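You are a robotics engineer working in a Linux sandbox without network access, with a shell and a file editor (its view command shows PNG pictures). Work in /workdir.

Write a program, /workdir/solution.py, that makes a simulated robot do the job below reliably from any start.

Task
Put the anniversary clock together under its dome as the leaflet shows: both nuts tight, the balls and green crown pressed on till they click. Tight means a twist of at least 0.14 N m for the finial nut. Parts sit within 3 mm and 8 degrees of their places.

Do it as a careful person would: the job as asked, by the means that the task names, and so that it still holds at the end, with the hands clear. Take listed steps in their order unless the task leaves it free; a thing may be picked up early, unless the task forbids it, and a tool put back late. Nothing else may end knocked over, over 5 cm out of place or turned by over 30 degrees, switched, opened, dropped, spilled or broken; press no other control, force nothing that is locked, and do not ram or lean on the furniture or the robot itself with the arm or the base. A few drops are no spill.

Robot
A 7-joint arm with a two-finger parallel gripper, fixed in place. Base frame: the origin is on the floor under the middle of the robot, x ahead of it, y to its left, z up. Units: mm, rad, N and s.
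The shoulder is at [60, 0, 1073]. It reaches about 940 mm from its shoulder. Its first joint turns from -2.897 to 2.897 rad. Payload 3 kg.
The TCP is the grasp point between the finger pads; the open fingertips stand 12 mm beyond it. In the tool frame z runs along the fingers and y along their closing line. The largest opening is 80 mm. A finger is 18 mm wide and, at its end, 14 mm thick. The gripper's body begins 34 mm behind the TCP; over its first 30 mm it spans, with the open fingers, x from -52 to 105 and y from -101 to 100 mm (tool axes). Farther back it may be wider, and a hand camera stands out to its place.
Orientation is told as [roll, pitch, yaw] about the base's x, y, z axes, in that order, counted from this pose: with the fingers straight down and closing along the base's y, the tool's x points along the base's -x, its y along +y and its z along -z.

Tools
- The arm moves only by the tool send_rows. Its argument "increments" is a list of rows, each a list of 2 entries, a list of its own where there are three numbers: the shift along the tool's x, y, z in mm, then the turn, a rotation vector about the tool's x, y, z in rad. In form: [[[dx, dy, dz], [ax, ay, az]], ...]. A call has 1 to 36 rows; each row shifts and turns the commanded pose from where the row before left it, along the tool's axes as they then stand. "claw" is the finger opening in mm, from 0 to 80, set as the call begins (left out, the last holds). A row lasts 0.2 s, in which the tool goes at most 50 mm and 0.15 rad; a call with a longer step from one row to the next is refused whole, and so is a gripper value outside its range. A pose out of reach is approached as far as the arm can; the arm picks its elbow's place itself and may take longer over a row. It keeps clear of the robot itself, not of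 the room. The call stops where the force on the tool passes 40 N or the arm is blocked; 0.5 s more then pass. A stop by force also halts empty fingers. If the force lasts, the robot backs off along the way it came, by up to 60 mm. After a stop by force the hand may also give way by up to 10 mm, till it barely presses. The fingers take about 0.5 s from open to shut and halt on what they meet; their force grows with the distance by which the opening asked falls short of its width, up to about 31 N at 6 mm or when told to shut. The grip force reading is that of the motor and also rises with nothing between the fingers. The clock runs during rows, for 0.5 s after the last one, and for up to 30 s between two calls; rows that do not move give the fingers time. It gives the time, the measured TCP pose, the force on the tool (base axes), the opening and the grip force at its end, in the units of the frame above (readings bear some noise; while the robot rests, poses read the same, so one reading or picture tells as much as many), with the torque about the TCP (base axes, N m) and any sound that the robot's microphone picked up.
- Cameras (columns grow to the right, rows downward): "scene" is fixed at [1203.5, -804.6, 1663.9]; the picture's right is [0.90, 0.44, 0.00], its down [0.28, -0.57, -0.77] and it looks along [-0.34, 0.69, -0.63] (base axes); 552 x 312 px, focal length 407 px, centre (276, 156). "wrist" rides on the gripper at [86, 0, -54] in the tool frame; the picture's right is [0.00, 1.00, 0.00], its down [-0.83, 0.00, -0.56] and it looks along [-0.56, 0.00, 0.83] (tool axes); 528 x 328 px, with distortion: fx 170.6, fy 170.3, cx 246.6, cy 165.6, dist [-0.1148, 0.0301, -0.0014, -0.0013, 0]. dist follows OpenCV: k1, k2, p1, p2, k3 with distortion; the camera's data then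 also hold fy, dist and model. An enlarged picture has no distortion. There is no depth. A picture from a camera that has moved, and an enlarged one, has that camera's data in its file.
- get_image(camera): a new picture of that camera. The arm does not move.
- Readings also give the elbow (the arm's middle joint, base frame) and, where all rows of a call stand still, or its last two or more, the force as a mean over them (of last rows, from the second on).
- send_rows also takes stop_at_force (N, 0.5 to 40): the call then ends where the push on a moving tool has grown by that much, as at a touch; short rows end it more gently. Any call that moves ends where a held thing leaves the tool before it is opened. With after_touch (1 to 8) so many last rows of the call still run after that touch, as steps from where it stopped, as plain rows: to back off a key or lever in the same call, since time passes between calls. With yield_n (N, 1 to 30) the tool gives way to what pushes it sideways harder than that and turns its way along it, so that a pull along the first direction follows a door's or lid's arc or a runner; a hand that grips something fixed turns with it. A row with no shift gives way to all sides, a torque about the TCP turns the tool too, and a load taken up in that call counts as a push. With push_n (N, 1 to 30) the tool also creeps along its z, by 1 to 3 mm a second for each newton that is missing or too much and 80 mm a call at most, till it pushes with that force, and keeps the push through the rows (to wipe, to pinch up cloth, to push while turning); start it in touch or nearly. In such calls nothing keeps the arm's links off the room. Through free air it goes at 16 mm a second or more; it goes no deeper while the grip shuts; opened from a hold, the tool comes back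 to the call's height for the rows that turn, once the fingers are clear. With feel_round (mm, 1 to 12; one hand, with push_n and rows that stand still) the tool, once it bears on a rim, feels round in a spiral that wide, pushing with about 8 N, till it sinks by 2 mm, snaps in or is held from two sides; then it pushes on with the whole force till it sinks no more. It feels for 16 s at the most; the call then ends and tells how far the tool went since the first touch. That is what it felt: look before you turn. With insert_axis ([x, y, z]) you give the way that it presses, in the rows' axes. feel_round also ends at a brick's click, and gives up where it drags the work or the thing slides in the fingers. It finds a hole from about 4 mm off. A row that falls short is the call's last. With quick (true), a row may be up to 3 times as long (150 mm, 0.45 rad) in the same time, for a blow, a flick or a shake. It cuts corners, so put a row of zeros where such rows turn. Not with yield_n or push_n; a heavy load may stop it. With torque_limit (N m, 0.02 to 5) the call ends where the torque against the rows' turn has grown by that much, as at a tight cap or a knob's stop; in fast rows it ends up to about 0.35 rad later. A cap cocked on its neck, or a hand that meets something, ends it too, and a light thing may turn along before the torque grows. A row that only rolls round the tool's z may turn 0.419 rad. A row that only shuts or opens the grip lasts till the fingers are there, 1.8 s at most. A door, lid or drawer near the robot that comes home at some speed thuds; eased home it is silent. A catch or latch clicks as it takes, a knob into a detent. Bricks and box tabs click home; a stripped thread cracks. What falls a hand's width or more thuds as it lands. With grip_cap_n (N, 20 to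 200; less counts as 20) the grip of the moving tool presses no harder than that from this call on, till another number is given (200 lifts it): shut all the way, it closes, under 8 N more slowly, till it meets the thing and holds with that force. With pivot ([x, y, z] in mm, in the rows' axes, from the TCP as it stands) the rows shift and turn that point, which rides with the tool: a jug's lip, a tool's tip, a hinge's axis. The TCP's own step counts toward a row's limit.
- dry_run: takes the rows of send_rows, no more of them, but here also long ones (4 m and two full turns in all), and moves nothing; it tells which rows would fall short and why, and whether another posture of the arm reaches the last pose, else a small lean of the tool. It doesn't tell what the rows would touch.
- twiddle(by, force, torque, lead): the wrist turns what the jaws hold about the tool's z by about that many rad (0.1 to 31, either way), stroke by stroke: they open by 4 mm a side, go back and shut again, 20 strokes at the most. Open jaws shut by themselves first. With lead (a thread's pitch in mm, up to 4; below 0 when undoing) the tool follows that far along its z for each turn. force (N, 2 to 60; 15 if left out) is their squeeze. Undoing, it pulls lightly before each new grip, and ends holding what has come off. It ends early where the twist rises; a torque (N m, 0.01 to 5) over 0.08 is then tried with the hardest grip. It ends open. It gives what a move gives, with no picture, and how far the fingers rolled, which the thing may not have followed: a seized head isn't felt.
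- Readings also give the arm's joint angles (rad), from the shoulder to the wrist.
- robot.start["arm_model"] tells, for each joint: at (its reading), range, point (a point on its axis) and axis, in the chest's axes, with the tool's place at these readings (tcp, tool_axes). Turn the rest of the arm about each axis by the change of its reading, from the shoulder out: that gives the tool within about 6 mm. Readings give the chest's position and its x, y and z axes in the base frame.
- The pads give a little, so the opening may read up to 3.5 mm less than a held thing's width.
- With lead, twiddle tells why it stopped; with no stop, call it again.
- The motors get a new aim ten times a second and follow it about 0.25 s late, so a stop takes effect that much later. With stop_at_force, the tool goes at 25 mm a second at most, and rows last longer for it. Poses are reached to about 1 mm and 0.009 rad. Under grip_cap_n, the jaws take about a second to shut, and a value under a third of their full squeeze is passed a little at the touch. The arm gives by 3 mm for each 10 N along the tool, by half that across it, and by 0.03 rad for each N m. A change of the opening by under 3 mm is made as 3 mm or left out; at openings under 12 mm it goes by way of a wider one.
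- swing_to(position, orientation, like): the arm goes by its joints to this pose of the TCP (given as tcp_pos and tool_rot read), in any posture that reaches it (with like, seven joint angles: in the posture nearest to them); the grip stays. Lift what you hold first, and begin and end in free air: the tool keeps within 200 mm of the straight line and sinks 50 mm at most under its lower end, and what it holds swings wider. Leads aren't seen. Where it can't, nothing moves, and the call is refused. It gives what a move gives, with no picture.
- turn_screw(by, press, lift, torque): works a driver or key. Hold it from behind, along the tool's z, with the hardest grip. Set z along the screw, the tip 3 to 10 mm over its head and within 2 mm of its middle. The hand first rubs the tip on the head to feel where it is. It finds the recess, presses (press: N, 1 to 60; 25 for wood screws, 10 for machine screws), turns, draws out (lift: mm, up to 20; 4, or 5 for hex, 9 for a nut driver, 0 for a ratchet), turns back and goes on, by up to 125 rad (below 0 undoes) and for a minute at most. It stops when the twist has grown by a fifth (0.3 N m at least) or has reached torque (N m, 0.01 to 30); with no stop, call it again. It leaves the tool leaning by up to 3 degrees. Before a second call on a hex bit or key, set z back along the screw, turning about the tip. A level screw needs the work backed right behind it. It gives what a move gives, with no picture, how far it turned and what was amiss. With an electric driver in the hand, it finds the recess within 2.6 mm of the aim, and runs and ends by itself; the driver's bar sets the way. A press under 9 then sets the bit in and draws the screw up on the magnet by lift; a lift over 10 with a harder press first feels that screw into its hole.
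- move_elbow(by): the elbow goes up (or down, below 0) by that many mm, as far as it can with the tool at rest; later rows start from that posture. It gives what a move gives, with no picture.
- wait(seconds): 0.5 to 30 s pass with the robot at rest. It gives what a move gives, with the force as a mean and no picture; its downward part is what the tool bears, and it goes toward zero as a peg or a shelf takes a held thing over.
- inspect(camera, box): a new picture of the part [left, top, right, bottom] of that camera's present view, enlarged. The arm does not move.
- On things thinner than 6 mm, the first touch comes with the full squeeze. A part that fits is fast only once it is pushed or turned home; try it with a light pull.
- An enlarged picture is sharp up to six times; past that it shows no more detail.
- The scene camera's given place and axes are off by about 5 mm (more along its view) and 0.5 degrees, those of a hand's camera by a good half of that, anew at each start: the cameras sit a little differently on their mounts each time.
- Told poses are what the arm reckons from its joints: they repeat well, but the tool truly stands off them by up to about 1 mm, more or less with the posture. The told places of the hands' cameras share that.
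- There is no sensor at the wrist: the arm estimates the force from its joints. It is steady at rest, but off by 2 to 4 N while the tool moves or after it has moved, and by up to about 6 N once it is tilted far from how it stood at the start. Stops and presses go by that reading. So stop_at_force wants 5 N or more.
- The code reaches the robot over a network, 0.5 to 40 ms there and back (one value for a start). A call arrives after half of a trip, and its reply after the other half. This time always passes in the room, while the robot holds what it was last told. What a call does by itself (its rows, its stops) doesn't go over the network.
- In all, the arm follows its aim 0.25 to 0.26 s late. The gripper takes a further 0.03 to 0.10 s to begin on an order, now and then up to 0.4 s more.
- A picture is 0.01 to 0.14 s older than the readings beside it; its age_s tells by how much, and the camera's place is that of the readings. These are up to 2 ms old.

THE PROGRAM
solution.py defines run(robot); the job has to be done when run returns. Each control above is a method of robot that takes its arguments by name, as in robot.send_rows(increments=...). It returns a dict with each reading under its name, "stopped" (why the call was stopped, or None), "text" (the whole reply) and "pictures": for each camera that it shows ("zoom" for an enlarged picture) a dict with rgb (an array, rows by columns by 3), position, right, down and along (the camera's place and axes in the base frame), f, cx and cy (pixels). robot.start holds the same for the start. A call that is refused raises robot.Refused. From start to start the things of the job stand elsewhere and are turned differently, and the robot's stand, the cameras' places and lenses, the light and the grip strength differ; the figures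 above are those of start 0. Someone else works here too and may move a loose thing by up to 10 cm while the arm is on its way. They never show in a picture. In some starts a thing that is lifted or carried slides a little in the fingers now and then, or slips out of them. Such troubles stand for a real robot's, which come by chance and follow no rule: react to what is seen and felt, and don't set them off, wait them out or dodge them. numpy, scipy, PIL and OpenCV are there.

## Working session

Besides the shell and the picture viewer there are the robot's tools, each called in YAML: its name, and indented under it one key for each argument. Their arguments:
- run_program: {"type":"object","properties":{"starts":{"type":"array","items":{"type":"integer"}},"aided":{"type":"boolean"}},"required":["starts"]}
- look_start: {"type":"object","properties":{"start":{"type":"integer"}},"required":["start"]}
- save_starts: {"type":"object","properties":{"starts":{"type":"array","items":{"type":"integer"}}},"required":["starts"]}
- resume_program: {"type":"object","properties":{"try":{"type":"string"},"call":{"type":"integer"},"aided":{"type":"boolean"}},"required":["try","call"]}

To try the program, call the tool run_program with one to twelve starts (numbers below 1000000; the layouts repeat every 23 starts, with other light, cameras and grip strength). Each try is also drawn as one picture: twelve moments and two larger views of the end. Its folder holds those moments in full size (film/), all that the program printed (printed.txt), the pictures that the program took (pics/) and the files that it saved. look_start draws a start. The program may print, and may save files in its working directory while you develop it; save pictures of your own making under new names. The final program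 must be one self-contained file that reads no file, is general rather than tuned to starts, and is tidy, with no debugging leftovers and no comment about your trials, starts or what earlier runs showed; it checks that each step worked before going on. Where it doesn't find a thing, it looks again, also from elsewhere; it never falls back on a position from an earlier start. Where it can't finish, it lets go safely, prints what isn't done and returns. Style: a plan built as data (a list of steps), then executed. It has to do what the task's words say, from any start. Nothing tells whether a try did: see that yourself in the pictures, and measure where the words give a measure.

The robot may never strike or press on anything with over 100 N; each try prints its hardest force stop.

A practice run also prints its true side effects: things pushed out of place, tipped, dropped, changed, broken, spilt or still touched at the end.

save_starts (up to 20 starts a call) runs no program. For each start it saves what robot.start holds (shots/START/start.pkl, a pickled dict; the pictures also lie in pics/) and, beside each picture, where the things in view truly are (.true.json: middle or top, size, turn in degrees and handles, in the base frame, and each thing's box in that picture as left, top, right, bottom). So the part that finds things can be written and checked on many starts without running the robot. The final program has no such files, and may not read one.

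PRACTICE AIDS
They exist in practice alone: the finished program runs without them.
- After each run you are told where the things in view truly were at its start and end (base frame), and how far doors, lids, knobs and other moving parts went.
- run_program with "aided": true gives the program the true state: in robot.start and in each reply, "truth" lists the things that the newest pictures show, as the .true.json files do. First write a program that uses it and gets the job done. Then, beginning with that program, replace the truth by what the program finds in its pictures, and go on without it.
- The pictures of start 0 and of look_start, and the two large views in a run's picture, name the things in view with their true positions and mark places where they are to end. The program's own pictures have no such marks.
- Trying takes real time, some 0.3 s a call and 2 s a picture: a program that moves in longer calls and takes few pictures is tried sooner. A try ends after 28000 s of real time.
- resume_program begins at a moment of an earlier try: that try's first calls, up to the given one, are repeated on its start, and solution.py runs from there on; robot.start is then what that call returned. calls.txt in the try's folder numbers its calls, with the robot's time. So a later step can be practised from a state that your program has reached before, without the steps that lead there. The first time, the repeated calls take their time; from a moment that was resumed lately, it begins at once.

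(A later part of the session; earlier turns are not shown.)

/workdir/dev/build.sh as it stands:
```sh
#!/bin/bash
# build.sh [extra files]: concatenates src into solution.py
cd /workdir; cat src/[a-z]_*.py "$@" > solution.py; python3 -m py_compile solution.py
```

```bash
cd /workdir; cat src/g_planner.py; cat dev/off.py
```

```text
# ---------------------------------------------------------------------------
# Planning: holds, viewpoints and routes
# ---------------------------------------------------------------------------

HOVER, SHORT_HOVER, LIFT, WAY_GAP, CRUISE = 70.0, 40.0, 50.0, 18.0, 100.0
TOUCH = 8.0
SWAY = 0.12


@dataclass(eq=False)
class Seat:
    """Where a part is to be let go, from how high it has to come straight down, and how far it then slides by itself."""
    pose: np.ndarray
    travel: float = 0.0
    cost: float = 0.0
    slide: float = 0.0


@dataclass(eq=False)
class Access:
    """How the hand gets at a part: its pose and opening, the arm's posture, and from how far back it comes."""
    pose: np.ndarray
    angles: np.ndarray
    opening: float
    cost: float
    hover: float = HOVER


@dataclass(eq=False)
class Move:
    hold: Hold
    seat: Seat
    take: Access
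    put: Access
    cost: float


class Planner:
    """failures: the tool poses at which something went wrong; others are then preferred."""

    def __init__(self, arm, camera, room):
        self.arm, self.joints, self.camera, self.room = arm, arm.joints, camera, room
        self.failures = []

    def obstacles(self, *without):
        column = Thing(COLUMN, frame(self.joints.shoulder))
        return Obstacles(self.room.standing(*without) + [column], self.room.table)

    def postures(self, poses):
        """For each tool pose the joint angles, and a cost that is infinite where it can't be reached."""
        flat = np.reshape(poses, (-1, 4, 4))
        _, first, back = np.unique(np.round(flat.reshape(-1, 16), 2) + 0.0, axis=0, return_index=True, return_inverse=True)
        flat = flat[first]
        angles, costs = np.zeros((len(flat), 7)), np.full(len(flat), np.inf)
        above = (Obstacles([], self.room.table).headroom(hand_shape(30), flat) > -0.5) & (flat[:, 2, 2] < 0.2)
        if above.any():
            angles[above], reached = self.joints.solve(flat[above])
            slack = np.minimum(angles - self.joints.low, self.joints.high - angles)[above]
            cost = (0.4 * np.arccos(np.clip(-flat[above, 2, 2], -1, 1)) + 12 * (np.maximum(0.35 - slack, 0) ** 2).sum(1)
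                    + np.abs(angles[above]) @ (0, 0, 0.5, 0, 0.15, 0, 0) + np.maximum(0.3 - angles[above, 5], 0))
            costs[above] = np.where(reached, cost, np.inf)
        return angles[back.ravel()].reshape(*np.shape(poses)[:-2], 7), costs[back.ravel()].reshape(np.shape(poses)[:-2])

    def access(self, pose, angles, width, others, part, rise):
        """Check the ways along the fingers and straight up from a hold on a part; None where they are blocked."""
        along = [backed(pose, by) for by in (0, 15, 35, HOVER)]
        above = [raised(pose, by) for by in np.linspace(0, rise, 2 + int(rise / 30))[1:]]
        part = Obstacles([part], self.room.table, lambda _: -6)
        best = None
        for spare in (7.0, 3.5) if width else (0.0,):
            opening = min(round(width + 2 * spare), 80)
            headroom = others.headroom(hand_shape(opening), pose)
            least = 10.0 if headroom > -0.5 else 0
            for obstacles, path in ((others, along + above), (part, along)):
                for step in path:
                    floor = 0.8 if obstacles is others else 7
                    room = obstacles.clearance(hand_shape(opening), step) if least > 0 else 0
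                    least = min(least, room) if room > floor else 0
            cost = 0.25 * max(4 - least, 0) ** 2 + 0.03 * (10 - least) + 0.2 * (spare == 3.5) + 0.2 * max(2 - headroom, 0)
            if least > 0 and (best is None or cost < best.cost):
                best = Access(pose, angles, opening, cost)
            if least >= 4:
                break
        if best is None:
            return None
        best.cost += sum(gap(failure[:3, 3], pose[:3, 3]) < 12 and np.linalg.norm(turn_between(failure, pose)) < 0.2
                         for failure in self.failures)
        for best.hover in (HOVER, SHORT_HOVER):
            ends, reached = self.joints.solve([backed(pose, best.hover), above[-1]], angles)
            if (reached.all() and np.abs(ends - angles).max() < 1.0
                    and others.link_clearance(self.joints.links(np.r_[ends, [angles]])) > 0):
                return best
            best.cost += 1.0
        return None

    def reach(self, thing, choices, rise=10.0):
        """The best of some holds on a thing that stays where it is, with its access; None where there is none."""
        poses = thing.pose @ np.reshape([hold.pose for hold in choices], (-1, 4, 4))
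        angles, costs = self.postures(poses)
        costs = costs + [hold.cost for hold in choices] + 0.02 * np.abs(angles - self.arm.angles).sum(1)
        others, best, least = self.obstacles(thing), None, np.inf
        for index in np.argsort(costs):
            if costs[index] >= least:
                break
            access = self.access(poses[index], angles[index], choices[index].width, others, thing, rise)
            if access and costs[index] + access.cost < least:
                best, least = (choices[index], access), costs[index] + access.cost
        return best

    def move(self, thing, seats, choices):
        """The best way to bring a thing to one of the seats in one of the holds; None where there is none."""
        in_hand, kind = thing is self.room.held, thing.kind
        others = self.obstacles(thing)
        grips = np.array([hold.pose for hold in choices])
        take_angles, take_costs = (np.array([self.arm.angles]), np.zeros(1)) if in_hand else self.postures(thing.pose @ grips)
        usable = np.flatnonzero(np.isfinite(take_costs))
        goals = [replace(seat, pose=seat.pose @ frame(turn=Z * 2 * np.pi * k / kind.turns))
                 for seat in seats for k in range(kind.turns if seat.pose[2, 2] > 0.9 else 1)]
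        if not len(usable) or not goals:
            return None
        puts = np.array([goal.pose for goal in goals])[:, None] @ grips[usable]
        put_angles, costs = self.postures(puts)
        costs = (costs + (take_costs + [hold.cost for hold in choices])[usable] + [[goal.cost] for goal in goals]
                 + 0.04 * np.abs(put_angles - take_angles[usable]).sum(-1))
        known = {}

        def checked(pose, angles, width, place, rise):
            key = (np.round(pose, 1) + 0.0).tobytes()
            if key not in known:
                known[key] = self.access(pose, angles, width, others, Thing(kind, place), rise)
            return known[key]

        best = None
        for row, column in zip(*np.unravel_index(np.argsort(costs, axis=None), costs.shape)):
            if costs[row, column] >= (best.cost if best else np.inf):
                break
            goal, index = goals[row], usable[column]
            hold = choices[index]
            take = (Access(self.arm.pose, self.arm.angles, hold.width, 0.0) if in_hand
                    else checked(thing.pose @ hold.pose, take_angles[index], hold.width, thing.pose, LIFT))
            put = take and checked(puts[row, column], put_angles[row, column], hold.width, goal.pose, goal.travel + LIFT)
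            if put and (best is None or costs[row, column] + take.cost + put.cost < best.cost):
                best = Move(hold, goal, take, put, costs[row, column] + take.cost + put.cost)
        return best

    def free_spots(self, thing, count=3):
        """Points of the table, well apart and well inside its edge, with room round them and in easy reach."""
        shoulder = self.joints.shoulder
        points = flat_grid(850, 25) + (*shoulder[:2], self.room.table)
        points = points[np.abs(np.arctan2(points[:, 1], points[:, 0] - shoulder[0])) < 2.0]
        points = points[beyond(self.room.bare_points, points) < -50]
        room = np.min([distance_from(other, points) for other in self.room.standing(thing)], axis=0)
        room -= np.linalg.norm((thing.corners - thing.middle)[:, :2], axis=1).max()
        merit = np.minimum(room, 110) - 0.3 * np.abs(np.linalg.norm((points - shoulder)[:, :2], axis=1) - 520)
        merit[(room < 25) | (distance_from(thing, points) < 30) & (thing is not self.room.held)] = -np.inf
        chosen = []
        while len(chosen) < count and np.isfinite(merit).any():
            chosen.append(points[np.argmax(merit)])
            merit[np.linalg.norm(points - chosen[-1], axis=1) < 80] = -np.inf
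        return chosen

    def table_seats(self, thing, rest):
        """Seats at any heading on free spots of the table, for the thing in one of its resting turns.
        A lying thing keeps the side down that is down now, or else the one away from the hand."""
        down = -thing.pose[2, :3] if thing is not self.room.held else self.room.grasp.pose[:3, 2]
        turn = rest if rest is UPRIGHT else rest @ frame(turn=-Z * heading(down))
        yaws = [0] if rest is UPRIGHT and thing.kind.turns == ROUND else np.radians(range(0, 360, 30))
        return [Seat(shifted(resting(thing.kind.shape, frame(turn=Z * yaw) @ turn), spot), 0.0, 0.1 * rank)
                for rank, spot in enumerate(self.free_spots(thing)) for yaw in yaws]

    def bodies(self):
        """The shapes that move with the tool, with their poses in its frame."""
        hand = [(hand_shape(round(self.arm.opening)), np.eye(4))]
        return hand + ([(self.room.held.kind.shape, inverse(self.room.grasp.pose))] if self.room.held else [])

    def room_at(self, obstacles, poses, allowances=0.0, enough=-np.inf):
        """The least gap, plus each pose's allowance, round the hand and what it holds. It stops under enough."""
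        poses = np.reshape(poses, (-1, 4, 4))
        allowances = np.broadcast_to(allowances, len(poses))
        least = min((obstacles.headroom(shape, poses @ place) + allowances).min() for shape, place in self.bodies())
        for (pose, allowance), (shape, place) in itertools.product(zip(poses, allowances), self.bodies()):
            if least >= enough:
                least = min(least, obstacles.clearance(shape, pose @ place) + allowance)
        return least

    def viewpoints(self, thing, distance, pitches=(0.0, -0.3, 0.3), row=-0.1):
        """Tool poses, with their postures, that show the thing, each from another direction than those before.
        row tells how far down the picture it is to appear, in focal lengths."""
        target, mount = thing.middle, self.camera.mount
        outward = heading(target - self.joints.shoulder)
        poses = np.array([hand_at((0, 0, 0), outward + yaw, pitch)
                          for yaw in np.radians(range(0, 360, 30)) for pitch in pitches for _ in range(3)])
        ranges = distance + np.resize([0, 50, 120], len(poses))
        sights = poses[:, :3, :3] @ mount[:3, :3] @ unit([0, row, 1])
        poses[:, :3, 3] = target - sights * ranges[:, None] - poses[:, :3, :3] @ mount[:3, 3]
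        angles, costs = self.postures(poses)
        costs = (0.3 * costs + (ranges - distance) / 100 + 0.05 * np.abs(angles - self.arm.angles).sum(1)
                 + np.tile(np.repeat(0.15 * np.arange(len(pitches)), 3), 12))
        dots = thing.corners[::max(1, len(thing.corners) // 20)]
        obstacles, checked = self.obstacles(), set()
        while np.isfinite(costs).any():
            index = int(np.argmin(costs))
            if index in checked:
                yield poses[index], angles[index]
                costs = costs + 6 * np.maximum(sights @ sights[index] - 0.45, 0) ** 2
                costs[index] = np.inf
            elif (self.room_at(obstacles, poses[index], 0, WAY_GAP) < WAY_GAP
                  or obstacles.link_clearance(self.joints.links(angles[index])) < 0):
                costs[index] = np.inf
            else:
                eye = (poses[index] @ mount)[:3, 3]
                costs[index] += 3 * np.any([other.kind.shape.hides(other.pose, dots, eye) for other
                                            in self.room.standing(thing, *thing.members)] or [[0]], axis=0).mean()
                costs[index] += 0.02 * (WAY_GAP - min(self.room_at(self.round_dome(), poses[index]), WAY_GAP))
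                checked.add(index)

    def round_dome(self):
        """The loose dome with a wide berth, since it is tall and may have been moved."""
        return Obstacles([dome for dome in self.room.loose(DOME) if dome is not self.room.held], 0.0, lambda _: 70)

    def is_clear(self, obstacles, poses, share):
        """Whether a way keeps that share of the wanted gap. Near its ends it may be as tight as it is at them."""
        wanted = np.full(len(poses), WAY_GAP + (SWAY * self.room.held.kind.shape.radius if self.room.held else 0))
        for end in (poses[0], poses[-1]):
            away = np.linalg.norm((poses - end)[:, :3] * (80, 80, 80, 1) * [[1], [1], [0.3]], axis=(1, 2))
            wanted = np.minimum(wanted, self.room_at(obstacles, end) + 0.15 * away)
        return self.room_at(obstacles, poses, 1 - np.minimum(share * wanted, wanted), 0) > 0

    def steadied(self, start, end):
        """The postures up to one, with enough on the way that a large held part tilts no more than at the two ends."""
        held = self.room.held
        if held is None or held.kind.shape.radius < 40:
            return [end]
        line = np.linspace(start, end, 3)
        poses = self.joints.forward(line)[0]
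        first, middle, last = poses[:, :3, :3] @ self.room.grasp.pose[2, :3]
        if angle_between(middle, first + last) < SWAY / 2:
            return [end]
        (posture,), (reached,) = self.joints.solve(turned(poses[1], np.cross(middle, unit(first + last))), line[1])
        if not reached or np.abs(posture - line[1]).max() > 0.4 * np.abs(end - start).max():
            return [end]
        return self.steadied(start, posture) + self.steadied(posture, end)

    def ways(self, goal, angles):
        """Ever higher ways to the goal (up, across and down), each as the postures at its corners, its tool poses,
        and whether it leaves the forearm room enough, or as much as at its ends."""
        ends, obstacles, shoulder = (self.arm.pose, goal), self.obstacles(), self.joints.shoulder
        lowest = min(end[2, 3] for end in ends)
        enough = min(obstacles.link_clearance(self.joints.links([self.arm.angles, angles])) - 2, 10)
        if gap(goal[:3, 3], self.arm.pose[:3, 3]) > 100:
            lowest = max(lowest, *(end[2, 3] + CRUISE - obstacles.headroom(shape, end @ place)
                                   for end in ends for shape, place in self.bodies()))
        for rise, inward in itertools.product((0, 40, 90, 150, 220, 300, 380), (0, 0.6)):
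            vias = [shifted(end, Z * max(lowest + rise - end[2, 3], 0) - level(heading(end[:3, 3] - shoulder))
                            * inward * (gap(end[:3, 3], shoulder) - 550)) for end in ends]
            postures, reached = self.joints.solve(vias, [self.arm.angles, angles])
            corners = [self.arm.angles, postures[0], *self.steadied(*postures), angles]
            way = np.concatenate([[self.arm.angles]] + [joint_line(*pair) for pair in zip(corners, corners[1:])])
            room = obstacles.link_clearance(self.joints.links(way[::2]))
            if reached.all() and room > -10:
                yield corners, self.joints.forward(way)[0], room > enough

    def route(self, goal, angles):
        """The corners of the lowest way that is well clear, or else of one that will do; None where there is none."""
        obstacles, dome, tight = self.obstacles(), self.round_dome(), []
        for corners, poses, roomy in self.ways(goal, angles):
            if roomy and self.is_clear(obstacles, poses, 0.85) and self.is_clear(dome, poses[::3], 0.1):
                return corners
            tight.append((corners, poses, roomy))
        tight.sort(key=lambda way: not way[2])
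        return next((corners for share in (0.85, 0.5) for corners, poses, _ in tight if self.is_clear(obstacles, poses, share)), None)

    def draw_back(self):
        """Take the hand straight out of a tight place, along the freest of a few lines. Tells whether it did."""
        here, obstacles = self.arm.pose, self.obstacles()
        inward = -level(heading(here[:3, 3] - self.joints.shoulder))
        lines = [between(here, shifted(here, 100 * unit(way)), 10)
                 for way in (Z, -here[:3, 2], Z - here[:3, 2], Z + inward, 2 * Z + inward)]
        lines = [line for line in lines if self.joints.solve(line[-1], self.arm.angles)[1].all()]
        rooms = [min(self.room_at(obstacles, line), 5) for line in lines]
        if not lines or max(rooms) < min(self.room_at(obstacles, here), 3) - 1.5:
            return False
        return self.arm.follow(lines[np.argmax(rooms)][-1:], 5, stop_at_force=TOUCH)

    def travel(self, goal, near=None):
        """Bring the tool to a pose in free air, in a posture near the given one."""
        (angles,), (reached,) = self.joints.solve(goal, near)
        if not reached:
            raise NoWay("the place is out of the arm's reach")
        corners = self.route(goal, angles)
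        if corners is None and self.arm.pose[2, 3] < self.room.table + 300 and self.draw_back():
            corners = self.route(goal, angles)
        if corners is None:
            raise NoWay("there is no clear way for the arm")
        stops = [stop for start, end in zip(corners, corners[1:]) if np.linalg.norm((end - start) * LEVERS) > 8
                 for stop in joint_line(start, end, 650)][:-1] + corners[-1:]
        for pose, posture in zip([*self.joints.forward(stops)[0][:-1], goal], stops):
            if not self.arm.swing(pose, posture):
                raise Trouble(f"the arm was stopped on its way ({self.arm.reply['stopped']})")
import json,glob,sys,os,pickle
from PIL import Image
for f in sorted(glob.glob('/workdir/src/[a-y]_*.py')): exec(open(f).read())
from scipy.spatial import cKDTree
np.set_printoptions(precision=2,suppress=True,linewidth=170)
def pic(run,n):
    f=glob.glob(f'/workdir/runs/{run}*/pics/{n:03d}_*.png')[0]
    d=json.load(open(f[:-4]+'.json'));d['rgb']=np.array(Image.open(f).convert('RGB'));return d
def draw(view,items,k=2,crop=None,flip=False):
    im=cv2.resize(view.rgb,None,fx=k,fy=k,interpolation=cv2.INTER_CUBIC);allp=[]
    for sh,pose in items:
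        p,_=view.outline(sh,pose);px=(view.project(p)+.5)*k-.5;allp.append(px)
        for u,v in px: cv2.circle(im,(int(u*8),int(v*8)),6,(255,0,255),-1,cv2.LINE_AA,3)
    if crop is not None and len(np.concatenate(allp)):
        a=np.concatenate(allp);lo=np.maximum(a.min(0)-crop,0).astype(int);hi=(a.max(0)+crop).astype(int)
        im=im[lo[1]:hi[1],lo[0]:hi[0]]
    return im[::-1,::-1] if flip else im
def sheet(ims,out='/workdir/pics/m.png',W=1700):
    x=y=h=0;pos=[]
    for im in ims:
        if x+im.shape[1]>W and x: x=0;y+=h;h=0
        pos.append((x,y));x+=im.shape[1];h=max(h,im.shape[0])
    S=np.zeros((y+h,max(p[0]+i.shape[1] for p,i in zip(pos,ims)),3),np.uint8)
    for (x,y),im in zip(pos,ims): S[y:y+im.shape[0],x:x+im.shape[1]]=im
    Image.fromarray(S).save(out)
def fit_params(build,x0,sig,reaches=(1.5,0.8,0.4,0.25),its=2):
    """build(x)->list of (view,shape,pose,mount)"""
    names=list(x0);x=np.array([x0[n] for n in names],float);xs=x.copy();sg=np.array([sig.get(n,sig.get('*',2.0)) for n in names])
    free=[i for i in range(len(x)) if sg[i]>0]
    B=lambda x:build(dict(zip(names,x)))
    def lines(x,occl):
        out=[]
        for v,sh,pose,m in B(x):
            v.pose=v.told@m
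            p,w=v.outline(sh,pose) if occl else sh.lines(pose,v.eye)
            out.append((v,)+v.across(p,w)+(v.scale(carry(pose,sh.middle)),p))
        return out
    for reach in reaches:
      for _ in range(its):
        obs=[]
        for v,px,n,sc,p in lines(x,True):
            o,t=v.edge_offsets(px,n,max(1,reach*sc));obs.append((px+n*o[:,None],t/(1+(o/sc/max(.6*reach,.6/sc))**2)**2,p,n))
        def res(x):
            r=[]
            for (v,px,n,sc,p),(e,w,p0,n0) in zip(lines(x,False),obs):
                i=cKDTree(np.c_[p,np.abs(n)*.5]).query(np.c_[p0,np.abs(n0)*.5])[1];nn=n[i]*np.sign((n[i]*n0).sum(1))[:,None]
                r.append(((e-px[i])*nn).sum(1)/sc*np.sqrt(w))
            return np.concatenate(r)
        r0=res(x);J=[]
        for i in free:
            h=min(sg[i]*0.02,0.05);y=x.copy();y[i]+=h;d=(res(y)-r0)/h;J.append(d*sg[i])
        J=np.array(J).T/0.3
        H=J.T@J+np.eye(len(free))
        x[free]+=sg[free]*np.linalg.solve(H,-J.T@r0/0.3-(x-xs)[free]/sg[free])
    sd=np.sqrt(np.diag(np.linalg.inv(H)))*sg[free]
    print('rms',np.sqrt((r0**2).sum()/sum(o[1].sum() for o in obs)),' '.join(f'{names[i]}={x[i]:.4g}({s:.1g})' for i,s in zip(free,sd)))
    B(x);lines(x,False)
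    return dict(zip(names,x))
def mount(p): return frame([p['mx'],p['my'],p['mz']],[p['ma'],p['mb'],p['mc']])
M0=dict(mx=0,my=0,mz=0,ma=0,mb=0,mc=0);MS=dict(mx=3,my=3,mz=3,ma=.006,mb=.006,mc=.006)
def hough(views,pose,rr,zz,k=4):
    out=np.zeros((len(zz),len(rr)));ring=circle(1,90)
    for v in views:
        F=v.edge_field(0.7)
        for i,z in enumerate(zz):
            P=np.concatenate([ring[None]*rr[:,None,None],np.full((len(rr),90,1),z)],2).reshape(-1,3)
            Wd=np.tile(np.c_[-ring[:,1],ring[:,0],np.zeros(90)],(len(rr),1))
            px,n=v.across(carry(pose,P),Wd@pose[:3,:3].T)
            s=(sample(F,px)*np.c_[n[:,0]**2-n[:,1]**2,2*n[:,0]*n[:,1]]).sum(1)*v.shows(px)
            out[i]+=np.maximum(s,0).reshape(len(rr),90).mean(1)
    return out
def side(view,pose,rmax,z0,z1,k=12,grid=5):
    """picture resampled on the plane through the lathe axis that faces the eye"""
    ax=pose[:3,2];e=unit(np.cross(ax,view.eye-pose[:3,3]))
    r,z=np.meshgrid(np.arange(-rmax,rmax,1/k),np.arange(z1,z0,-1/k))
    im=sample(view.rgb,view.project(pose[:3,3]+r[...,None]*e+z[...,None]*ax)).copy()
    im=(255*(im/255.)**.7).astype(np.uint8)
    for g in np.arange(-200,300,grid):
        if -rmax<=g<rmax: im[::4,int(round((g+rmax)*k))]=(0,255,255)
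        if z0<g<=z1: im[int(round((z1-g)*k)),::4]=(0,255,255);cv2.putText(im,str(g),(0,int((z1-g)*k)),0,.35,(255,255,0))
    return im
def load(run): return pickle.load(open(glob.glob(f'/workdir/runs/{run}/log.pkl')[0],'rb'))
class Fake: pass
def truth_pose(t,shape):
    R=Rotation.from_euler('ZY',[t['yaw'],t['tilt']],degrees=True).as_matrix()
    return frame(np.array(t['centre'])-R@shape.middle,R)
def fake_camera(D):
    r=Fake();r.start=D['start'];arm=Arm(r);cam=Camera(r,arm)
    cam.mounts+=[inverse(d['T'])@View(d).told for d in D['log'] if 'wide' in d['tag']]
    for d in D['log']:
        if d['tag']=='finger':
            v=View(d)
            for side,f in FINGER_LINES.items():
                pose=cam.tool_in(v)@frame(Y*side*d['g']/2)
                if v.shows(v.project(carry(pose,f.middle))): cam.finger_sightings.append((View(d),f,pose))
    return cam
exec(open('/workdir/dev/aid.py').read())
import re
def pc(run,call):
    """the picture taken by a traced call"""
    d=sorted(glob.glob(f'/workdir/runs/{run}*'))[0]
    k=[int(l.split('pic')[-1]) for l in open(d+'/trace.txt') if l.startswith(f'{call} ')][0]
    fs=sorted([f for f in glob.glob(d+'/pics/*.png') if not os.path.basename(f).startswith('000')],key=lambda f:int(os.path.basename(f).split('_')[0]))
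    f=fs[k-1];p=json.load(open(f[:-4]+'.json'));p['rgb']=np.array(Image.open(f).convert('RGB'));return p
def show(run,calls,W=1600,k=1):
    ims=[]
    for n in calls:
        im=cv2.resize(pc(run,n)['rgb'],None,fx=k,fy=k,interpolation=cv2.INTER_AREA);cv2.putText(im,str(n),(4,16),0,.6,(255,0,255),2);ims.append(im)
    sheet(ims,W=W)
KINDS={k.name:k for k in NAMES.values()}
def looks(run):
    return pickle.load(open(sorted(glob.glob(f'/workdir/runs/{run}*'))[0]+'/looks.pkl','rb'))
def view_of(run,L):
    v=View(pc(run,L['call']));v.pose=L['pose'];v.screens=[(eval(n),p) for n,p in L['screens']];return v
def true_of(L):
    k=KINDS[L['kind']];name=[n for n,x in NAMES.items() if x is k][0];m=carry(L['prior'],k.shape.middle)
    c=[t for t in L['truth'] if t['name']==name]
    return min(c,key=lambda t:np.linalg.norm(np.array(t['centre'])-m)) if c else None
def state(run,call):
    """a Worker restored from a saved state (no robot)"""
    d=sorted(glob.glob(f'/workdir/runs/{run}*'))[0]
    SS=pickle.load(open(d+'/states.pkl','rb'));S=SS[call]
    pics={}
    for c in('scene','wrist'):
        f=f'/workdir/start0/pics/000_{c}.png';p=json.load(open(f[:-4]+'.json'));p['rgb']=np.array(Image.open(f).convert('RGB'));pics[c]=p
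    r=Fake();r.start={**S['start'],**S['reply'],'pictures':pics}
    w=Worker(r);K={k.name:k for k in NAMES.values()};dec=lambda d:Thing(**dict(d,kind=K[d['kind']]));r=w.room
    r.things=[dec(d) for d in S['things']];r.lost=[dec(d) for d in S['lost']];r.held=None if S['held'] is None else r.things[S['held']]
    r.grasp=S['grasp'] and Hold(**S['grasp']);r.table=S['table'];r.bare_points=S['bare'];w.camera.error=S['error'];w.camera.mounts=S['mounts'];w.eyes.sector=S['sector'];w.arm.aim=S['aim'];w.S=S
    return w
```

```bash
cd /workdir; cat dev/z_dev.py dev/resume.py dev/nuts.py; cat src/d_arm.py; ls runs | tail -30
```

```text
# ======================= dev only =======================
import time, traceback, pickle
NAMES={'clock base':BASE,'pendulum':PENDULUM,'pillar foot':FOOT,'clock pillar':PILLAR,'clock platform':PLATFORM,'clock movement':MOVEMENT,'glass dome':DOME,'pendulum ball':BALL,'finial nut':NUT,'clock crown':CROWN,'clock parts board':BOARD,'platform rest':REST,'clock leaflet':LEAFLET}
DEV={'truth':[], 'f':None, 'n':0, 'pics':0}
def note(*a):
    DEV['f'].write('   # '+' '.join(str(np.round(x,2).tolist()) if isinstance(x,(np.ndarray,float,np.floating)) else str(x) for x in a)+'\n');DEV['f'].flush()
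class Traced:
    def __init__(s,robot):
        s.r=robot;s.start=robot.start;s.Refused=robot.Refused;DEV['f']=s.f=open('trace.txt','w');s.n=0
    def __getattr__(s,name):
        def call(**k):
            s.n+=1;DEV['n']=s.n
            try: r=getattr(s.r,name)(**k)
            except s.Refused as e:
                s.f.write(f'{s.n} {name} REFUSED {e}\n');s.f.flush();s.n-=1;raise
            if 'truth' in r: DEV['truth']=r['truth']
            DEV['pics']+=len(r.get('pictures',{}))
            a={x:(len(y) if x=='increments' else np.round(y,2).tolist() if isinstance(y,(list,float)) else y) for x,y in k.items() if x not in('position','orientation','like')}
            skip=('clock','tcp_pos','tool_rot','force:','wrist_torque','grip_','joint','elbow','chest','stops so far','mean force','truth')
            extra=[l[:200] for l in r['text'].split('\n') if not l.startswith(skip)] if 'tcp_pos' in r else f"pic{DEV['pics']}"
            s.f.write(f"{s.n} {name} {a} -> {r.get('clock','')} {r.get('tcp_pos','')} {r.get('tool_rot','')} F{r.get('force','')} w{r.get('grip_width','')} {extra}\n");s.f.flush()
            return r
        return call
def versus(thing):
    """error of the thing's middle against the truth"""
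    name=[n for n,k in NAMES.items() if k.name==thing.kind.name][0];k=NAMES[name]
    c=[t for t in DEV['truth'] if t['name']==name]
    if not c: return ''
    m=carry(thing.pose,k.shape.middle+(Z*.7 if k is BALL else 0));t=min(c,key=lambda t:np.linalg.norm(np.array(t['centre'])-m))
    return f"ERR {np.round(m-t['centre'],1).tolist()} tilt {np.degrees(thing.tilt):.0f}/{t['tilt']} yaw {np.degrees(heading(thing.pose[:3,0])):.0f}/{t['yaw']}"
def wrap(cls,name,after):
    old=getattr(cls,name)
    def new(s,*a,**k):
        t=time.process_time()
        try: r=old(s,*a,**k)
        except Trouble as e:
            note(name,'TROUBLE',e);raise
        after(s,r,time.process_time()-t,*a,**k);return r
    setattr(cls,name,new)
_refine=refine
def refine(*a,**k):
    r=_refine(*a,**k);DEV['support']=np.array(r[1]);return r
SHAPES={id(v):k for k,v in list(globals().items()) if isinstance(v,Shape)};SHAPES.update({id(FINGERS[s]):f'FINGERS[{s}]' for s in (-1,1)})
LOG=[]
_look=Eyes.look_at
def look(s,thing,*a):
    v=_look(s,thing,*a);v.call=DEV['n']
    LOG.append(dict(call=v.call,pose=v.pose,tool=s.camera.tool_in(v),screens=[(SHAPES[id(sh)],p) for sh,p in v.screens],kind=thing.kind.name,prior=thing.pose,built=thing.built,held=thing is s.room.held,
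        members=[(m.kind.name,m.pose) for m in thing.members],truth=DEV['truth'],why=traceback.extract_stack()[-2].name,table=s.room.table))
    return v
Eyes.look_at=look
wrap(Eyes,'update',lambda s,r,t,th,views:note('update',th.kind.name,len(views),r,DEV.get('support'),th.pose[:3,3],versus(th)))
wrap(Eyes,'check_held',lambda s,r,t:note('held',s.room.held.kind.name,DEV.get('support'),'in tool',inverse(s.room.grasp.pose)[:3,3],inverse(s.room.grasp.pose)[:3,2],versus(s.room.held)))
wrap(Eyes,'height_over',lambda s,r,t,p,*a:note('height',p.kind.name,r,versus(p)))
wrap(Eyes,'survey',lambda s,r,t:[note('survey',t,'table',s.room.table,'mount',s.camera.error[:3,3],1000*turn_between(np.eye(4),s.camera.error))]+[note('  ',x.kind.name,x.middle) for x in s.room.things])
wrap(Planner,'move',lambda s,r,t,th,*a:note('move',th.kind.name,f'{t:.1f}s',r and ('cost',round(float(r.cost),2),'slide',r.seat.slide,'open',r.take.opening,r.put.opening,'take z',r.take.pose[:3,2].round(2).tolist(),'put z',r.put.pose[:3,2].round(2).tolist(),'in tool',inverse(r.hold.pose)[:3,3].round(1).tolist())))
wrap(Worker,'lower',lambda s,r,t,*a:note('lower ->',r,versus(s.room.held)))
wrap(Worker,'insert',lambda s,r,t,f,g,tr:note('insert ->',r,s.room.held.kind.name,s.arm.pose[:3,3]-g[:3,3]))
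wrap(Eyes,'hole_of',lambda s,r,t,b:note('hole',r,versus(b)))
STATES={}
def snapshot(w,tag):
    r=w.room;enc=lambda t:dict(kind=t.kind.name,**{k:v for k,v in vars(t).items() if k not in('kind','members')})
    STATES[DEV['n']]=dict(tag=tag,things=[enc(t) for t in r.things],lost=[enc(t) for t in r.lost],held=r.things.index(r.held) if r.held else None,
        grasp=r.grasp and vars(r.grasp).copy(),table=r.table,bare=r.bare_points,mistaken=[enc(t) for t in r.mistaken],error=w.camera.error,mounts=list(w.camera.mounts),sector=w.eyes.sector,aim=w.arm.aim,
        reply={k:v for k,v in w.arm.reply.items() if k not in('pictures','truth')},start={k:v for k,v in w.arm.robot.start.items() if k not in('pictures','truth')},truth=DEV['truth'])
def restore(w,S):
    K={k.name:k for k in NAMES.values()};dec=lambda d:Thing(**dict(d,kind=K[d['kind']]));r=w.room
    r.things=[dec(d) for d in S['things']];r.lost=[dec(d) for d in S['lost']];r.held=None if S['held'] is None else r.things[S['held']]
    r.grasp=S['grasp'] and Hold(**S['grasp']);r.table=S['table'];r.bare_points=S['bare'];w.camera.error=S['error'];w.camera.mounts=S['mounts'];w.eyes.sector=S['sector'];w.arm.aim=S['aim']
_regain=Worker.regain
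def regain(s):
    snapshot(s,DEV.get('step'));note('STATE',DEV['n']);return _regain(s)
Worker.regain=regain
_carry_out=carry_out
def carry_out(worker,name,*a):
    note('=====',name);t=time.time();c=time.process_time();DEV['worker']=worker;DEV['step']=name
    r=_carry_out(worker,name,*a)
    note('end',name,r,f'{time.time()-t:.0f}s real {time.process_time()-c:.0f}s cpu')
    return r
_print=print
def print(*a):
    note('PRINT',*a)
    if not str(a[0]).startswith('done'): _print(f"[{DEV['n']}]",*a)
_run=run
RESUME=None
def resumed(robot):
    """RESUME=(state, number of steps)"""
    S,count=RESUME
    pics={c:robot.get_image(camera=c)['pictures'][c] for c in('scene','wrist')}
    robot.start={**S['start'],**S['reply'],'pictures':pics}
    w=Worker(robot);restore(w,S);i=[p[0] for p in PLAN].index(S['tag'])
    for step in PLAN[i:i+count]:
        if not carry_out(w,*step): break
def run(robot):
    t=time.time()
    try: (resumed if RESUME else _run)(Traced(robot))
    except Exception: _print(traceback.format_exc()[-1500:]);note(traceback.format_exc())
    pickle.dump(LOG,open('looks.pkl','wb'));pickle.dump(STATES,open('states.pkl','wb'))
    _print(f"calls {DEV['n']} pics {DEV['pics']} real {time.time()-t:.0f}s cpu {time.process_time():.0f}s mem {__import__('resource').getrusage(0).ru_maxrss//1024}")
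def _after_wrench(s,r,t):
    s.camera.take();n=min([x for x in DEV['truth'] if x['name']=='finial nut'] or [None],key=lambda x:x and gap(x['centre'],s.arm.pose[:3,3]));b=[x for x in DEV['truth'] if x['name']=='clock base']
    note('wrench',r,'nutyaw',n and n['yaw'],'baseyaw',b and b[0]['yaw'])
wrap(Worker,'wrench',_after_wrench)
import sys,pickle,glob,subprocess,base64,zlib
run,call,count=sys.argv[1],int(sys.argv[2]),int(sys.argv[3])
S=pickle.load(open(sorted(glob.glob(f'/workdir/runs/{run}*'))[0]+'/states.pkl','rb'))[call]
open('/tmp/z_res.py','w').write(f"import base64,zlib\nRESUME=(pickle.loads(zlib.decompress(base64.b64decode({base64.b64encode(zlib.compress(pickle.dumps(S)))!r}))),{count})\n")
subprocess.run(['/workdir/dev/build.sh','dev/z_dev.py','/tmp/z_res.py']);print(S['tag'])
import glob,re,sys
for f in sorted(glob.glob('/workdir/runs/0*/trace.txt')):
    if int(f.split('/')[-2][:3])<int(sys.argv[1]): continue
    out=[];base=None;first=None;tw=0;roll=0;cur=None;mid=None;first2=None
    for l in open(f):
        m=re.search(r'yaw \S+/(\S+)',l)
        if '===== ' in l: first=None;roll=0
        if 'update base' in l and m: base=float(m[1])
        if 'insert -> True nut' in l: first=(last,base)
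        if '# lower' in l and m: last=float(m[1])
        r=re.search(r'fingers rolled: ([\d.-]+)',l)
        if r: roll+=abs(float(r[1]))
        if 'height nut' in l and m:
            mid=(float(m[1]),base)
            if roll==0: first2=mid
        r=re.search(r'wrench (\w+) nutyaw (\S+) baseyaw (\S+)',l)
        if r:
            try: cur=(float(r[2]),float(r[3]));ok=r[1]
            except ValueError: cur=None
        if 'done: screw nut' in l and first and cur:
            d=lambda a,b:((a[0]-a[1])-(b[0]-b[1])+180)%360-180
            out.append(f'{d(first,mid):.0f}->{d(first,cur):.0f} [{d(first2,cur):.0f}] ({roll:.1f})')
    print(f.split('/')[-2],out)


# ---------------------------------------------------------------------------
# The arm: its joints, and moving it along paths of tool poses
# ---------------------------------------------------------------------------

class Trouble(Exception):
    """A step did not go as it should."""


class NoWay(Trouble):
    """The arm can't get where it was to go."""


class Joints:
    """The arm's model: where the tool is for some joint angles, and the other way round."""

    MARGIN = 0.07
    STRETCHED = 0.6

    def __init__(self, start):
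        model = start["arm_model"]
        chest = frame(start["chest position"], np.array(start["chest axes"]).T)
        self.zero = np.array(model["at"])
        self.points = carry(chest, model["point"])
        self.axes = unit(np.array(model["axis"]) @ chest[:3, :3].T)
        self.tool = chest @ frame(model["tcp"], Rotation.from_matrix(np.array(model["tool_axes"]).T).as_matrix())
        self.low, self.high = (np.array(model["range"]) + (self.MARGIN, -self.MARGIN)).T
        self.low[3] = self.STRETCHED
        self.shoulder = self.points[1]

    def forward(self, angles):
        """Tool poses, and each joint's point and axis, for rows of joint angles."""
        angles = np.atleast_2d(angles)
        pose = np.tile(np.eye(4), (len(angles), 1, 1))
        points, axes = [], []
        for point, axis, angle in zip(self.points, self.axes, (angles - self.zero).T):
            points.append(pose[:, :3, :3] @ point + pose[:, :3, 3])
            axes.append(pose[:, :3, :3] @ axis)
            cross = np.cross(np.eye(3), axis)
            link = np.tile(np.eye(4), (len(angles), 1, 1))
            link[:, :3, :3] += np.sin(angle)[:, None, None] * cross + (1 - np.cos(angle))[:, None, None] * (cross @ cross)
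            link[:, :3, 3] = point - link[:, :3, :3] @ point
            pose = pose @ link
        return pose @ self.tool, np.stack(points, 1), np.stack(axes, 1)

    def first_guess(self, poses):
        """Elbow-up angles that point the arm at each pose and turn the hand its way."""
        wrist = poses[:, :3, 3] - 200 * poses[:, :3, 2] - self.shoulder
        angles = np.tile([0.0, 0.3, 0.0, 1.9, 0.0, 0.94, 0.0], (len(poses), 1))
        angles[:, 0] = np.arctan2(wrist[:, 1], wrist[:, 0])
        left = Rotation.from_matrix(self.forward(angles)[0][:, :3, :3].transpose(0, 2, 1) @ poses[:, :3, :3]).as_quat()
        middle = (self.low[6] + self.high[6]) / 2
        angles[:, 6] = (2 * np.arctan2(left[:, 2], left[:, 3]) - middle + np.pi) % (2 * np.pi) - np.pi + middle
        return angles

    def solve(self, poses, near=None):
        """Joint angles for each pose, and whether they reach it. Without near, the elbow is kept up."""
        poses = np.reshape(poses, (-1, 4, 4))
        angles = self.first_guess(poses) if near is None else np.array(np.broadcast_to(near, (len(poses), 7)), float)
        ease = np.array([1, 1, 0.1 if near is None else 0.5, 1, 1, 1, 1])
        elbow_swing = np.maximum(np.abs(angles[:, 2]) + 0.2, 0.9)
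        for _ in range(40):
            angles = np.clip(angles, self.low, self.high)
            reached, points, axes = self.forward(angles)
            miss = np.c_[(poses[:, :3, 3] - reached[:, :3, 3]) / 300,
                         Rotation.from_matrix(poses[:, :3, :3] @ reached[:, :3, :3].transpose(0, 2, 1)).as_rotvec()]
            if np.abs(miss).max() < 2e-4:
                break
            slopes = np.concatenate([np.cross(axes, reached[:, None, :3, 3] - points) / 300, axes], 2) * ease[:, None]
            step = (slopes @ np.linalg.solve(slopes.transpose(0, 2, 1) @ slopes + 4e-4 * np.eye(6), miss[..., None]))
            step = step[..., 0] * ease
            angles = angles + step / np.maximum(np.abs(step).max(1, keepdims=True) / 0.35, 1)
        return np.clip(angles, self.low, self.high), (np.abs(miss).max(1) < 2e-3) & (np.abs(angles[:, 2]) < elbow_swing)

    def links(self, angles):
        """Points along the forearm, its housing beside the wrist, and the wrist, each standing for a ball of LINK_RADIUS."""
        poses, points, axes = self.forward(angles)
        elbow, wrist = points[:, 3], points[:, 5]
        return np.stack([elbow + (wrist - elbow) * share for share in np.linspace(0, 1, 8)]
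                        + [elbow + (wrist - elbow) * share + axes[:, 5] * out for share, out in ((0.6, 40), (0.8, 55), (1, 72))]
                        + [(wrist + points[:, 6] - 100 * poses[:, :3, 2]) / 2]
                        + [poses[:, :3, 3] - back * poses[:, :3, 2] for back in (207, 230)], 1)


LINK_RADIUS = 70.0
LEVERS = np.array([800, 800, 600, 550, 250, 250, 120])


def joint_line(start, end, stride=12.0):
    """Postures from one to another, without the first, between which the hand goes about a stride."""
    return np.linspace(start, end, int(np.linalg.norm((end - start) * LEVERS) / stride) + 2)[1:]


def between(start, end, stride=20.0):
    """Poses along the straight way from one pose to another, without the first."""
    shift, turn = end[:3, 3] - start[:3, 3], turn_between(start, end)
    count = max(1, int(np.ceil(max(np.linalg.norm(shift) / stride, np.linalg.norm(turn) / (0.003 * stride)))))
    return [shifted(turned(start, turn * k / count), shift * k / count) for k in range(1, count + 1)]


class Arm:
    """Sends the robot's calls and keeps its newest readings."""

    def __init__(self, robot):
        self.robot = robot
        self.joints = Joints(robot.start)
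        self.clicks = 0
        self.take(robot.start)
        self.aim = self.pose

    def take(self, reply):
        self.reply = reply
        self.pose = frame(reply["tcp_pos"], Rotation.from_euler("xyz", reply["tool_rot"]).as_matrix() @ HAND_DOWN)
        self.angles = np.array(reply["joint angles"])
        self.opening = reply["grip_width"]
        self.force = np.array(reply.get("mean force", reply["force"]), float)
        self.clicks += "snap" in str(reply.get("heard"))
        return reply

    def call(self, tool, **arguments):
        """Use a control that leaves the arm's aim wherever the tool ends."""
        reply = self.take(getattr(self.robot, tool)(**arguments))
        self.aim = self.pose
        return reply

    def follow(self, poses, stride=45.0, rest=0, **options):
        """Move through the poses. Tells whether it came to the last one without a stop."""
        steps = []
        for pose in poses:
            steps += between(steps[-1] if steps else self.aim, pose, stride)
        steps += [steps[-1] if steps else self.aim] * rest
        while steps:
            batch, steps = steps[:36], steps[36:]
            moves = [inverse(before) @ after for before, after in zip([self.aim] + batch, batch)]
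            rows = [[move[:3, 3].tolist(), Rotation.from_matrix(move[:3, :3]).as_rotvec().tolist()] for move in moves]
            self.take(self.robot.send_rows(increments=rows, **options))
            self.aim = batch[-1]
            if self.reply["stopped"] or "out of reach" in self.reply["text"]:
                self.aim = self.pose
                return False
        return True

    def swing(self, pose, angles):
        """Go to the pose by the joints, ending in the given posture. Tells whether it came there."""
        orientation = Rotation.from_matrix(pose[:3, :3] @ HAND_DOWN).as_euler("xyz")
        try:
            self.call("swing_to", position=pose[:3, 3].tolist(), orientation=orientation.tolist(), like=angles.tolist())
        except self.robot.Refused:
            return self.follow([*self.joints.forward(joint_line(self.angles, angles))[0][:-1], pose], stop_at_force=15)
        if self.reply["stopped"]:
            return False
        self.aim = pose
        return True

    def trimmed(self, goal, here, point=np.zeros(3)):
        """The goal, shifted so as to make up for what a point of the tool now misses its place in another pose by."""
        miss = carry(here, point) - carry(self.pose, point)
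        return shifted(goal, np.clip(miss, -2, 2))

    def feel(self):
        """Push lightly straight down, feeling round till what is held sinks as far as it goes."""
        self.call("send_rows", increments=[[[0, 0, 0], [0, 0, 0]]] * 5, push_n=8, feel_round=4,
                  insert_axis=(-self.pose[2, :3]).tolist())

    def grip(self, opening, **options):
        self.follow([], rest=2, claw=float(np.clip(opening, 0, 80)), **options)
044_start33
044_start44
044_start45
045_start25
046_start45
046_start71
046_start72
046_start73
046_start76
046_start79
047_start69
047_start70
047_start74
047_start75
047_start77
047_start78
048_start78
049_start82
049_start83
049_start84
049_start87
049_start90
049_start91
050_start102
050_start113
050_start92
050_start93
050_start96
050_start99
051_start102
```

```bash
cd /workdir; python3 dev/nuts.py 39 | cut -c1-150
```

```text
039_start0 []
039_start1 []
039_start15 []
039_start2 []
039_start4 []
039_start7 []
040_start1 []
040_start14 []
040_start18 []
040_start21 []
040_start22 []
040_start7 []
041_start0 []
041_start11 []
041_start13 []
041_start14 []
041_start6 []
041_start9 []
042_start12 []
042_start16 []
042_start17 []
042_start19 []
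042_start29 []
042_start43 []
043_start16 []
043_start24 []
043_start30 []
043_start33 []
043_start38 []
043_start41 []
044_start25 []
044_start26 []
044_start27 []
044_start33 []
044_start44 []
044_start45 []
046_start45 []
046_start71 []
046_start72 []
046_start73 []
046_start76 []
046_start79 []
047_start69 []
047_start70 []
047_start74 []
047_start75 []
047_start77 []
047_start78 []
049_start82 ['5->13 [13] (38.1)', '4->13 [13] (38.0)']
049_start83 ['7->17 [15] (38.0)', '7->18 [18] (38.0)']
049_start84 ['9->25 [28] (38.2)', '21->34 [34] (38.3)']
049_start87 ['22->41 [42] (38.0)', '9->20 [21] (38.1)']
049_start90 []
049_start91 ['17->27 [26] (38.1)', '7->14 [15] (38.1)']
050_start102 ['42->74 [75] (71.2)', '5->15 [15] (41.6)']
050_start113 ['9->15 [14] (38.3)', '6->14 [15] (37.7)']
050_start92 ['3->20 [20] (37.7)', '14->20 [21] (37.7)']
050_start93 ['11->18 [18] (38.0)', '9->20 [19] (37.4)']
050_start96 ['8->18 [18] (36.1)', '8->17 [18] (38.0)']
050_start99 ['8->31 [30] (38.2)', '6->14 [14] (40.8)']
```

```bash
cd /workdir; ls runs/051_start102; cat runs/051_start102/printed.txt | cut -c1-220 | head -120
```

```text
calls.txt
film
film.png
pics
printed.txt
solution.py
([158.0], [-133.0])
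0 0.2 load 0.012 raw -0.053 open 18.5 gf 28.0 yaw 2.71 2.71 ([157.0], [-133.0]) None None 18.2
1 0.2 load -0.020 raw -0.105 open 18.0 gf 28.1 yaw 2.508 2.508 ([156.0], [-133.0]) None None 18.0
2 0.2 load 0.072 raw 0.072 open 17.3 gf 28.0 yaw 2.315 2.315 ([156.0], [-133.0]) None None 17.3
3 0.2 load 0.070 raw 0.062 open 17.5 gf 28.5 yaw 2.112 2.11 ([149.0], [-133.0]) None None 17.5
4 0.2 load 0.085 raw 0.075 open 17.8 gf 28.1 yaw 1.911 1.911 ([141.0], [-133.0]) None None 17.8
5 0.2 load 0.095 raw 0.072 open 18.2 gf 28.2 yaw 1.711 1.711 ([136.0], [-133.0]) None None 18.2
6 0.2 load 0.058 raw 0.062 open 18.2 gf 27.7 yaw 1.513 1.513 ([135.0], [-133.0]) None None 18.2
7 0.2 load -0.025 raw -0.075 open 17.8 gf 27.8 yaw 1.305 1.312 ([136.0], [-133.0]) None None 17.5
8 0.2 load 0.133 raw 0.050 open 17.3 gf 28.5 yaw 1.115 1.114 ([135.0], [-133.0]) None None 17.3
9 0.2 load 0.065 raw 0.015 open 17.5 gf 27.7 yaw 0.915 0.913 ([126.0], [-133.0]) None None 17.5
10 0.2 load 0.177 raw 0.120 open 18.0 gf 28.0 yaw 0.714 0.712 ([121.0], [-133.0]) None None 18.0
11 0.2 load 0.035 raw -0.028 open 18.2 gf 28.4 yaw 0.51 0.508 ([119.0], [-133.0]) None None 18.5
12 0.2 load -0.090 raw -0.115 open 18.0 gf 27.7 yaw 0.305 0.313 ([118.0], [-133.0]) None None 18.0
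13 0.2 load 0.035 raw -0.060 open 17.3 gf 28.2 yaw 0.108 0.108 ([119.0], [-133.0]) None None 17.3
14 -0.05 load -0.120 raw -0.217 open 17.3 gf 27.6 yaw 0.157 0.157 ([120.0], [-133.0]) None None 17.3
15 -0.05 load -0.145 raw -0.273 open 17.3 gf 28.4 yaw 0.206 0.206 ([123.0], [-133.0]) None None 17.3
16 -0.05 load -0.090 raw -0.238 open 17.3 gf 28.0 yaw 0.257 0.257 ([125.0], [-133.0]) None None 17.3
17 -0.05 load -0.177 raw -0.320 open 17.3 gf 28.3 yaw 0.305 0.314 ([126.0], [-133.0]) None None 17.3
18 -0.1 load -0.105 raw -0.247 open 17.3 gf 28.0 yaw 0.408 0.408 ([133.0], [-133.0]) None None 17.3
19 -0.1 load -0.133 raw -0.273 open 17.5 gf 28.1 yaw 0.508 0.508 ([137.0], [-133.0]) None None 17.3
20 -0.1 load -0.127 raw -0.215 open 17.8 gf 28.0 yaw 0.607 0.607 ([140.0], [-133.0]) None None 17.5
21 -0.1 load -0.145 raw -0.245 open 17.8 gf 28.1 yaw 0.707 0.707 ([144.0], [-133.0]) None None 17.8
```

```bash
cd /workdir; diff <(cat src/[a-z]_*.py) runs/051_start102/solution.py | cut -c1-260 | head -60; head -c 1500 runs/051_start102/calls.txt; sed -n 500,535p runs/050_start102/calls.txt | cut -c1-200
```

```text
1,6d0
< import copy
< import functools
< import itertools
< from dataclasses import dataclass, field, replace
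< 
< import cv2
8,2443d1
< from scipy.linalg import block_diag
< from scipy.spatial.distance import cdist
< from scipy.spatial.transform import Rotation
< 
< # ---------------------------------------------------------------------------
< # Poses (4 x 4 matrices; mm and rad)
< # ---------------------------------------------------------------------------
< 
< X, Y, Z = np.eye(3)
< HAND_DOWN = np.diag([-1.0, 1.0, -1.0])
< 
< 
< def frame(position=(0, 0, 0), turn=(0, 0, 0)):
<     """A pose from a position and a rotation vector or matrix."""
<     turn = np.array(turn, float)
<     pose = np.eye(4)
<     pose[:3, :3] = turn if turn.ndim == 2 else cv2.Rodrigues(turn)[0]
<     pose[:3, 3] = position
<     return pose
< 
< 
< def inverse(pose):
<     return frame(-pose[:3, :3].T @ pose[:3, 3], pose[:3, :3].T)
< 
< 
< def carry(pose, points):
<     return np.asarray(points, float) @ pose[:3, :3].T + pose[:3, 3]
< 
< 
< def shifted(pose, by):
<     return frame(by) @ pose
< 
< 
< def backed(pose, by):
<     return pose @ frame(-Z * by)
< 
< 
< def raised(pose, by):
<     return shifted(pose, Z * by)
< 
< 
< def hand_at(position, yaw, pitch=0.0):
<     """A tool pose; with no pitch the fingers point down and the camera looks toward yaw."""
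<     return frame(position, Z * yaw) @ frame(turn=Y * pitch) @ frame(turn=HAND_DOWN)
< 
< 
< def turned(pose, turn, about=None):
<     """The pose turned about a point (its own origin unless told), in base axes."""
<     about = pose[:3, 3] if about is None else np.asarray(about, float)
<     return frame(about, turn) @ frame(-about) @ pose
< 
< 
1 1.1 s send_rows
2 2.5 s swing_to
3 4.1 s swing_to
4 4.1 s get_image
5 5.4 s send_rows
6 5.4 s inspect
7 5.5 s inspect
8 6.8 s send_rows
9 6.8 s inspect
10 6.8 s inspect
11 9.6 s swing_to
12 9.7 s get_image
13 9.7 s inspect
14 9.7 s inspect
15 9.7 s inspect
16 9.8 s inspect
17 11.9 s swing_to
18 12.0 s get_image
19 12.0 s inspect
20 12.0 s inspect
21 12.0 s inspect
22 12.1 s inspect
23 13.5 s swing_to
24 13.5 s get_image
25 13.5 s inspect
26 13.6 s inspect
27 13.6 s inspect
28 13.6 s inspect
29 15.1 s swing_to
30 15.1 s get_image
31 15.1 s inspect
32 15.1 s inspect
33 15.2 s inspect
34 15.2 s inspect
35 39.1 s swing_to
36 39.1 s inspect
37 44.8 s swing_to
38 44.8 s inspect
39 47.1 s swing_to
40 47.2 s inspect
41 49.7 s swing_to
42 49.7 s inspect
43 54.8 s swing_to
44 54.8 s inspect
45 57.0 s swing_to
46 57.0 s inspect
47 57.0 s inspect
48 60.5 s swing_to
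49 60.5 s inspect
50 62.7 s send_rows
51 65.3 s swing_to
52 65.3 s inspect
53 65.4 s inspect
54 67.0 s send_rows
55 69.5 s send_rows
56 70.7 s send_rows
57 72.2 s send_rows
58 72.2 s inspect
59 73.4 s swing_to
60 75.8 s swing_to
61 78.1 s swing_to
62 79.7 s swing_to
63 79.7 s inspect
64 80.4 s inspect
65 82.5 s send_rows
66 83.2 s send_rows
67 86.1 s send_rows
68 87.0 s send_rows
69 89.3 s send_rows
70 90.1 s send_rows
71 91.2 s send_rows
72 92.9 s send_rows
73 93.0 s inspect
74 94.4 s swing_to
75 94.5 s inspect
76 98.0 s swing_to
77 98.0 s inspect
78 108.1 s swing_to
79 108.9 s swing_to
80 108.9 s inspect
81 108.9 s inspect500 708.8 s send_rows
501 709.9 s swing_to
502 711.6 s swing_to
503 713.4 s swing_to
504 714.5 s swing_to
505 714.5 s inspect
506 719.0 s swing_to
507 719.0 s inspect
508 719.8 s inspect
509 720.8 s send_rows
510 722.9 s swing_to
511 722.9 s inspect
512 724.5 s send_rows
513 726.8 s send_rows
514 727.9 s send_rows
515 787.9 s twiddle
516 856.0 s twiddle
517 885.7 s twiddle
518 886.8 s send_rows
519 888.5 s send_rows
520 890.7 s swing_to
521 890.8 s inspect
522 895.9 s swing_to
523 895.9 s inspect
524 896.6 s inspect
525 897.8 s send_rows
526 899.2 s swing_to
527 899.2 s inspect
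528 900.6 s send_rows
529 903.0 s send_rows
530 904.1 s send_rows
531 905.0 s send_rows
532 906.0 s send_rows
533 906.9 s send_rows
534 907.8 s send_rows
535 908.7 s send_rows
```

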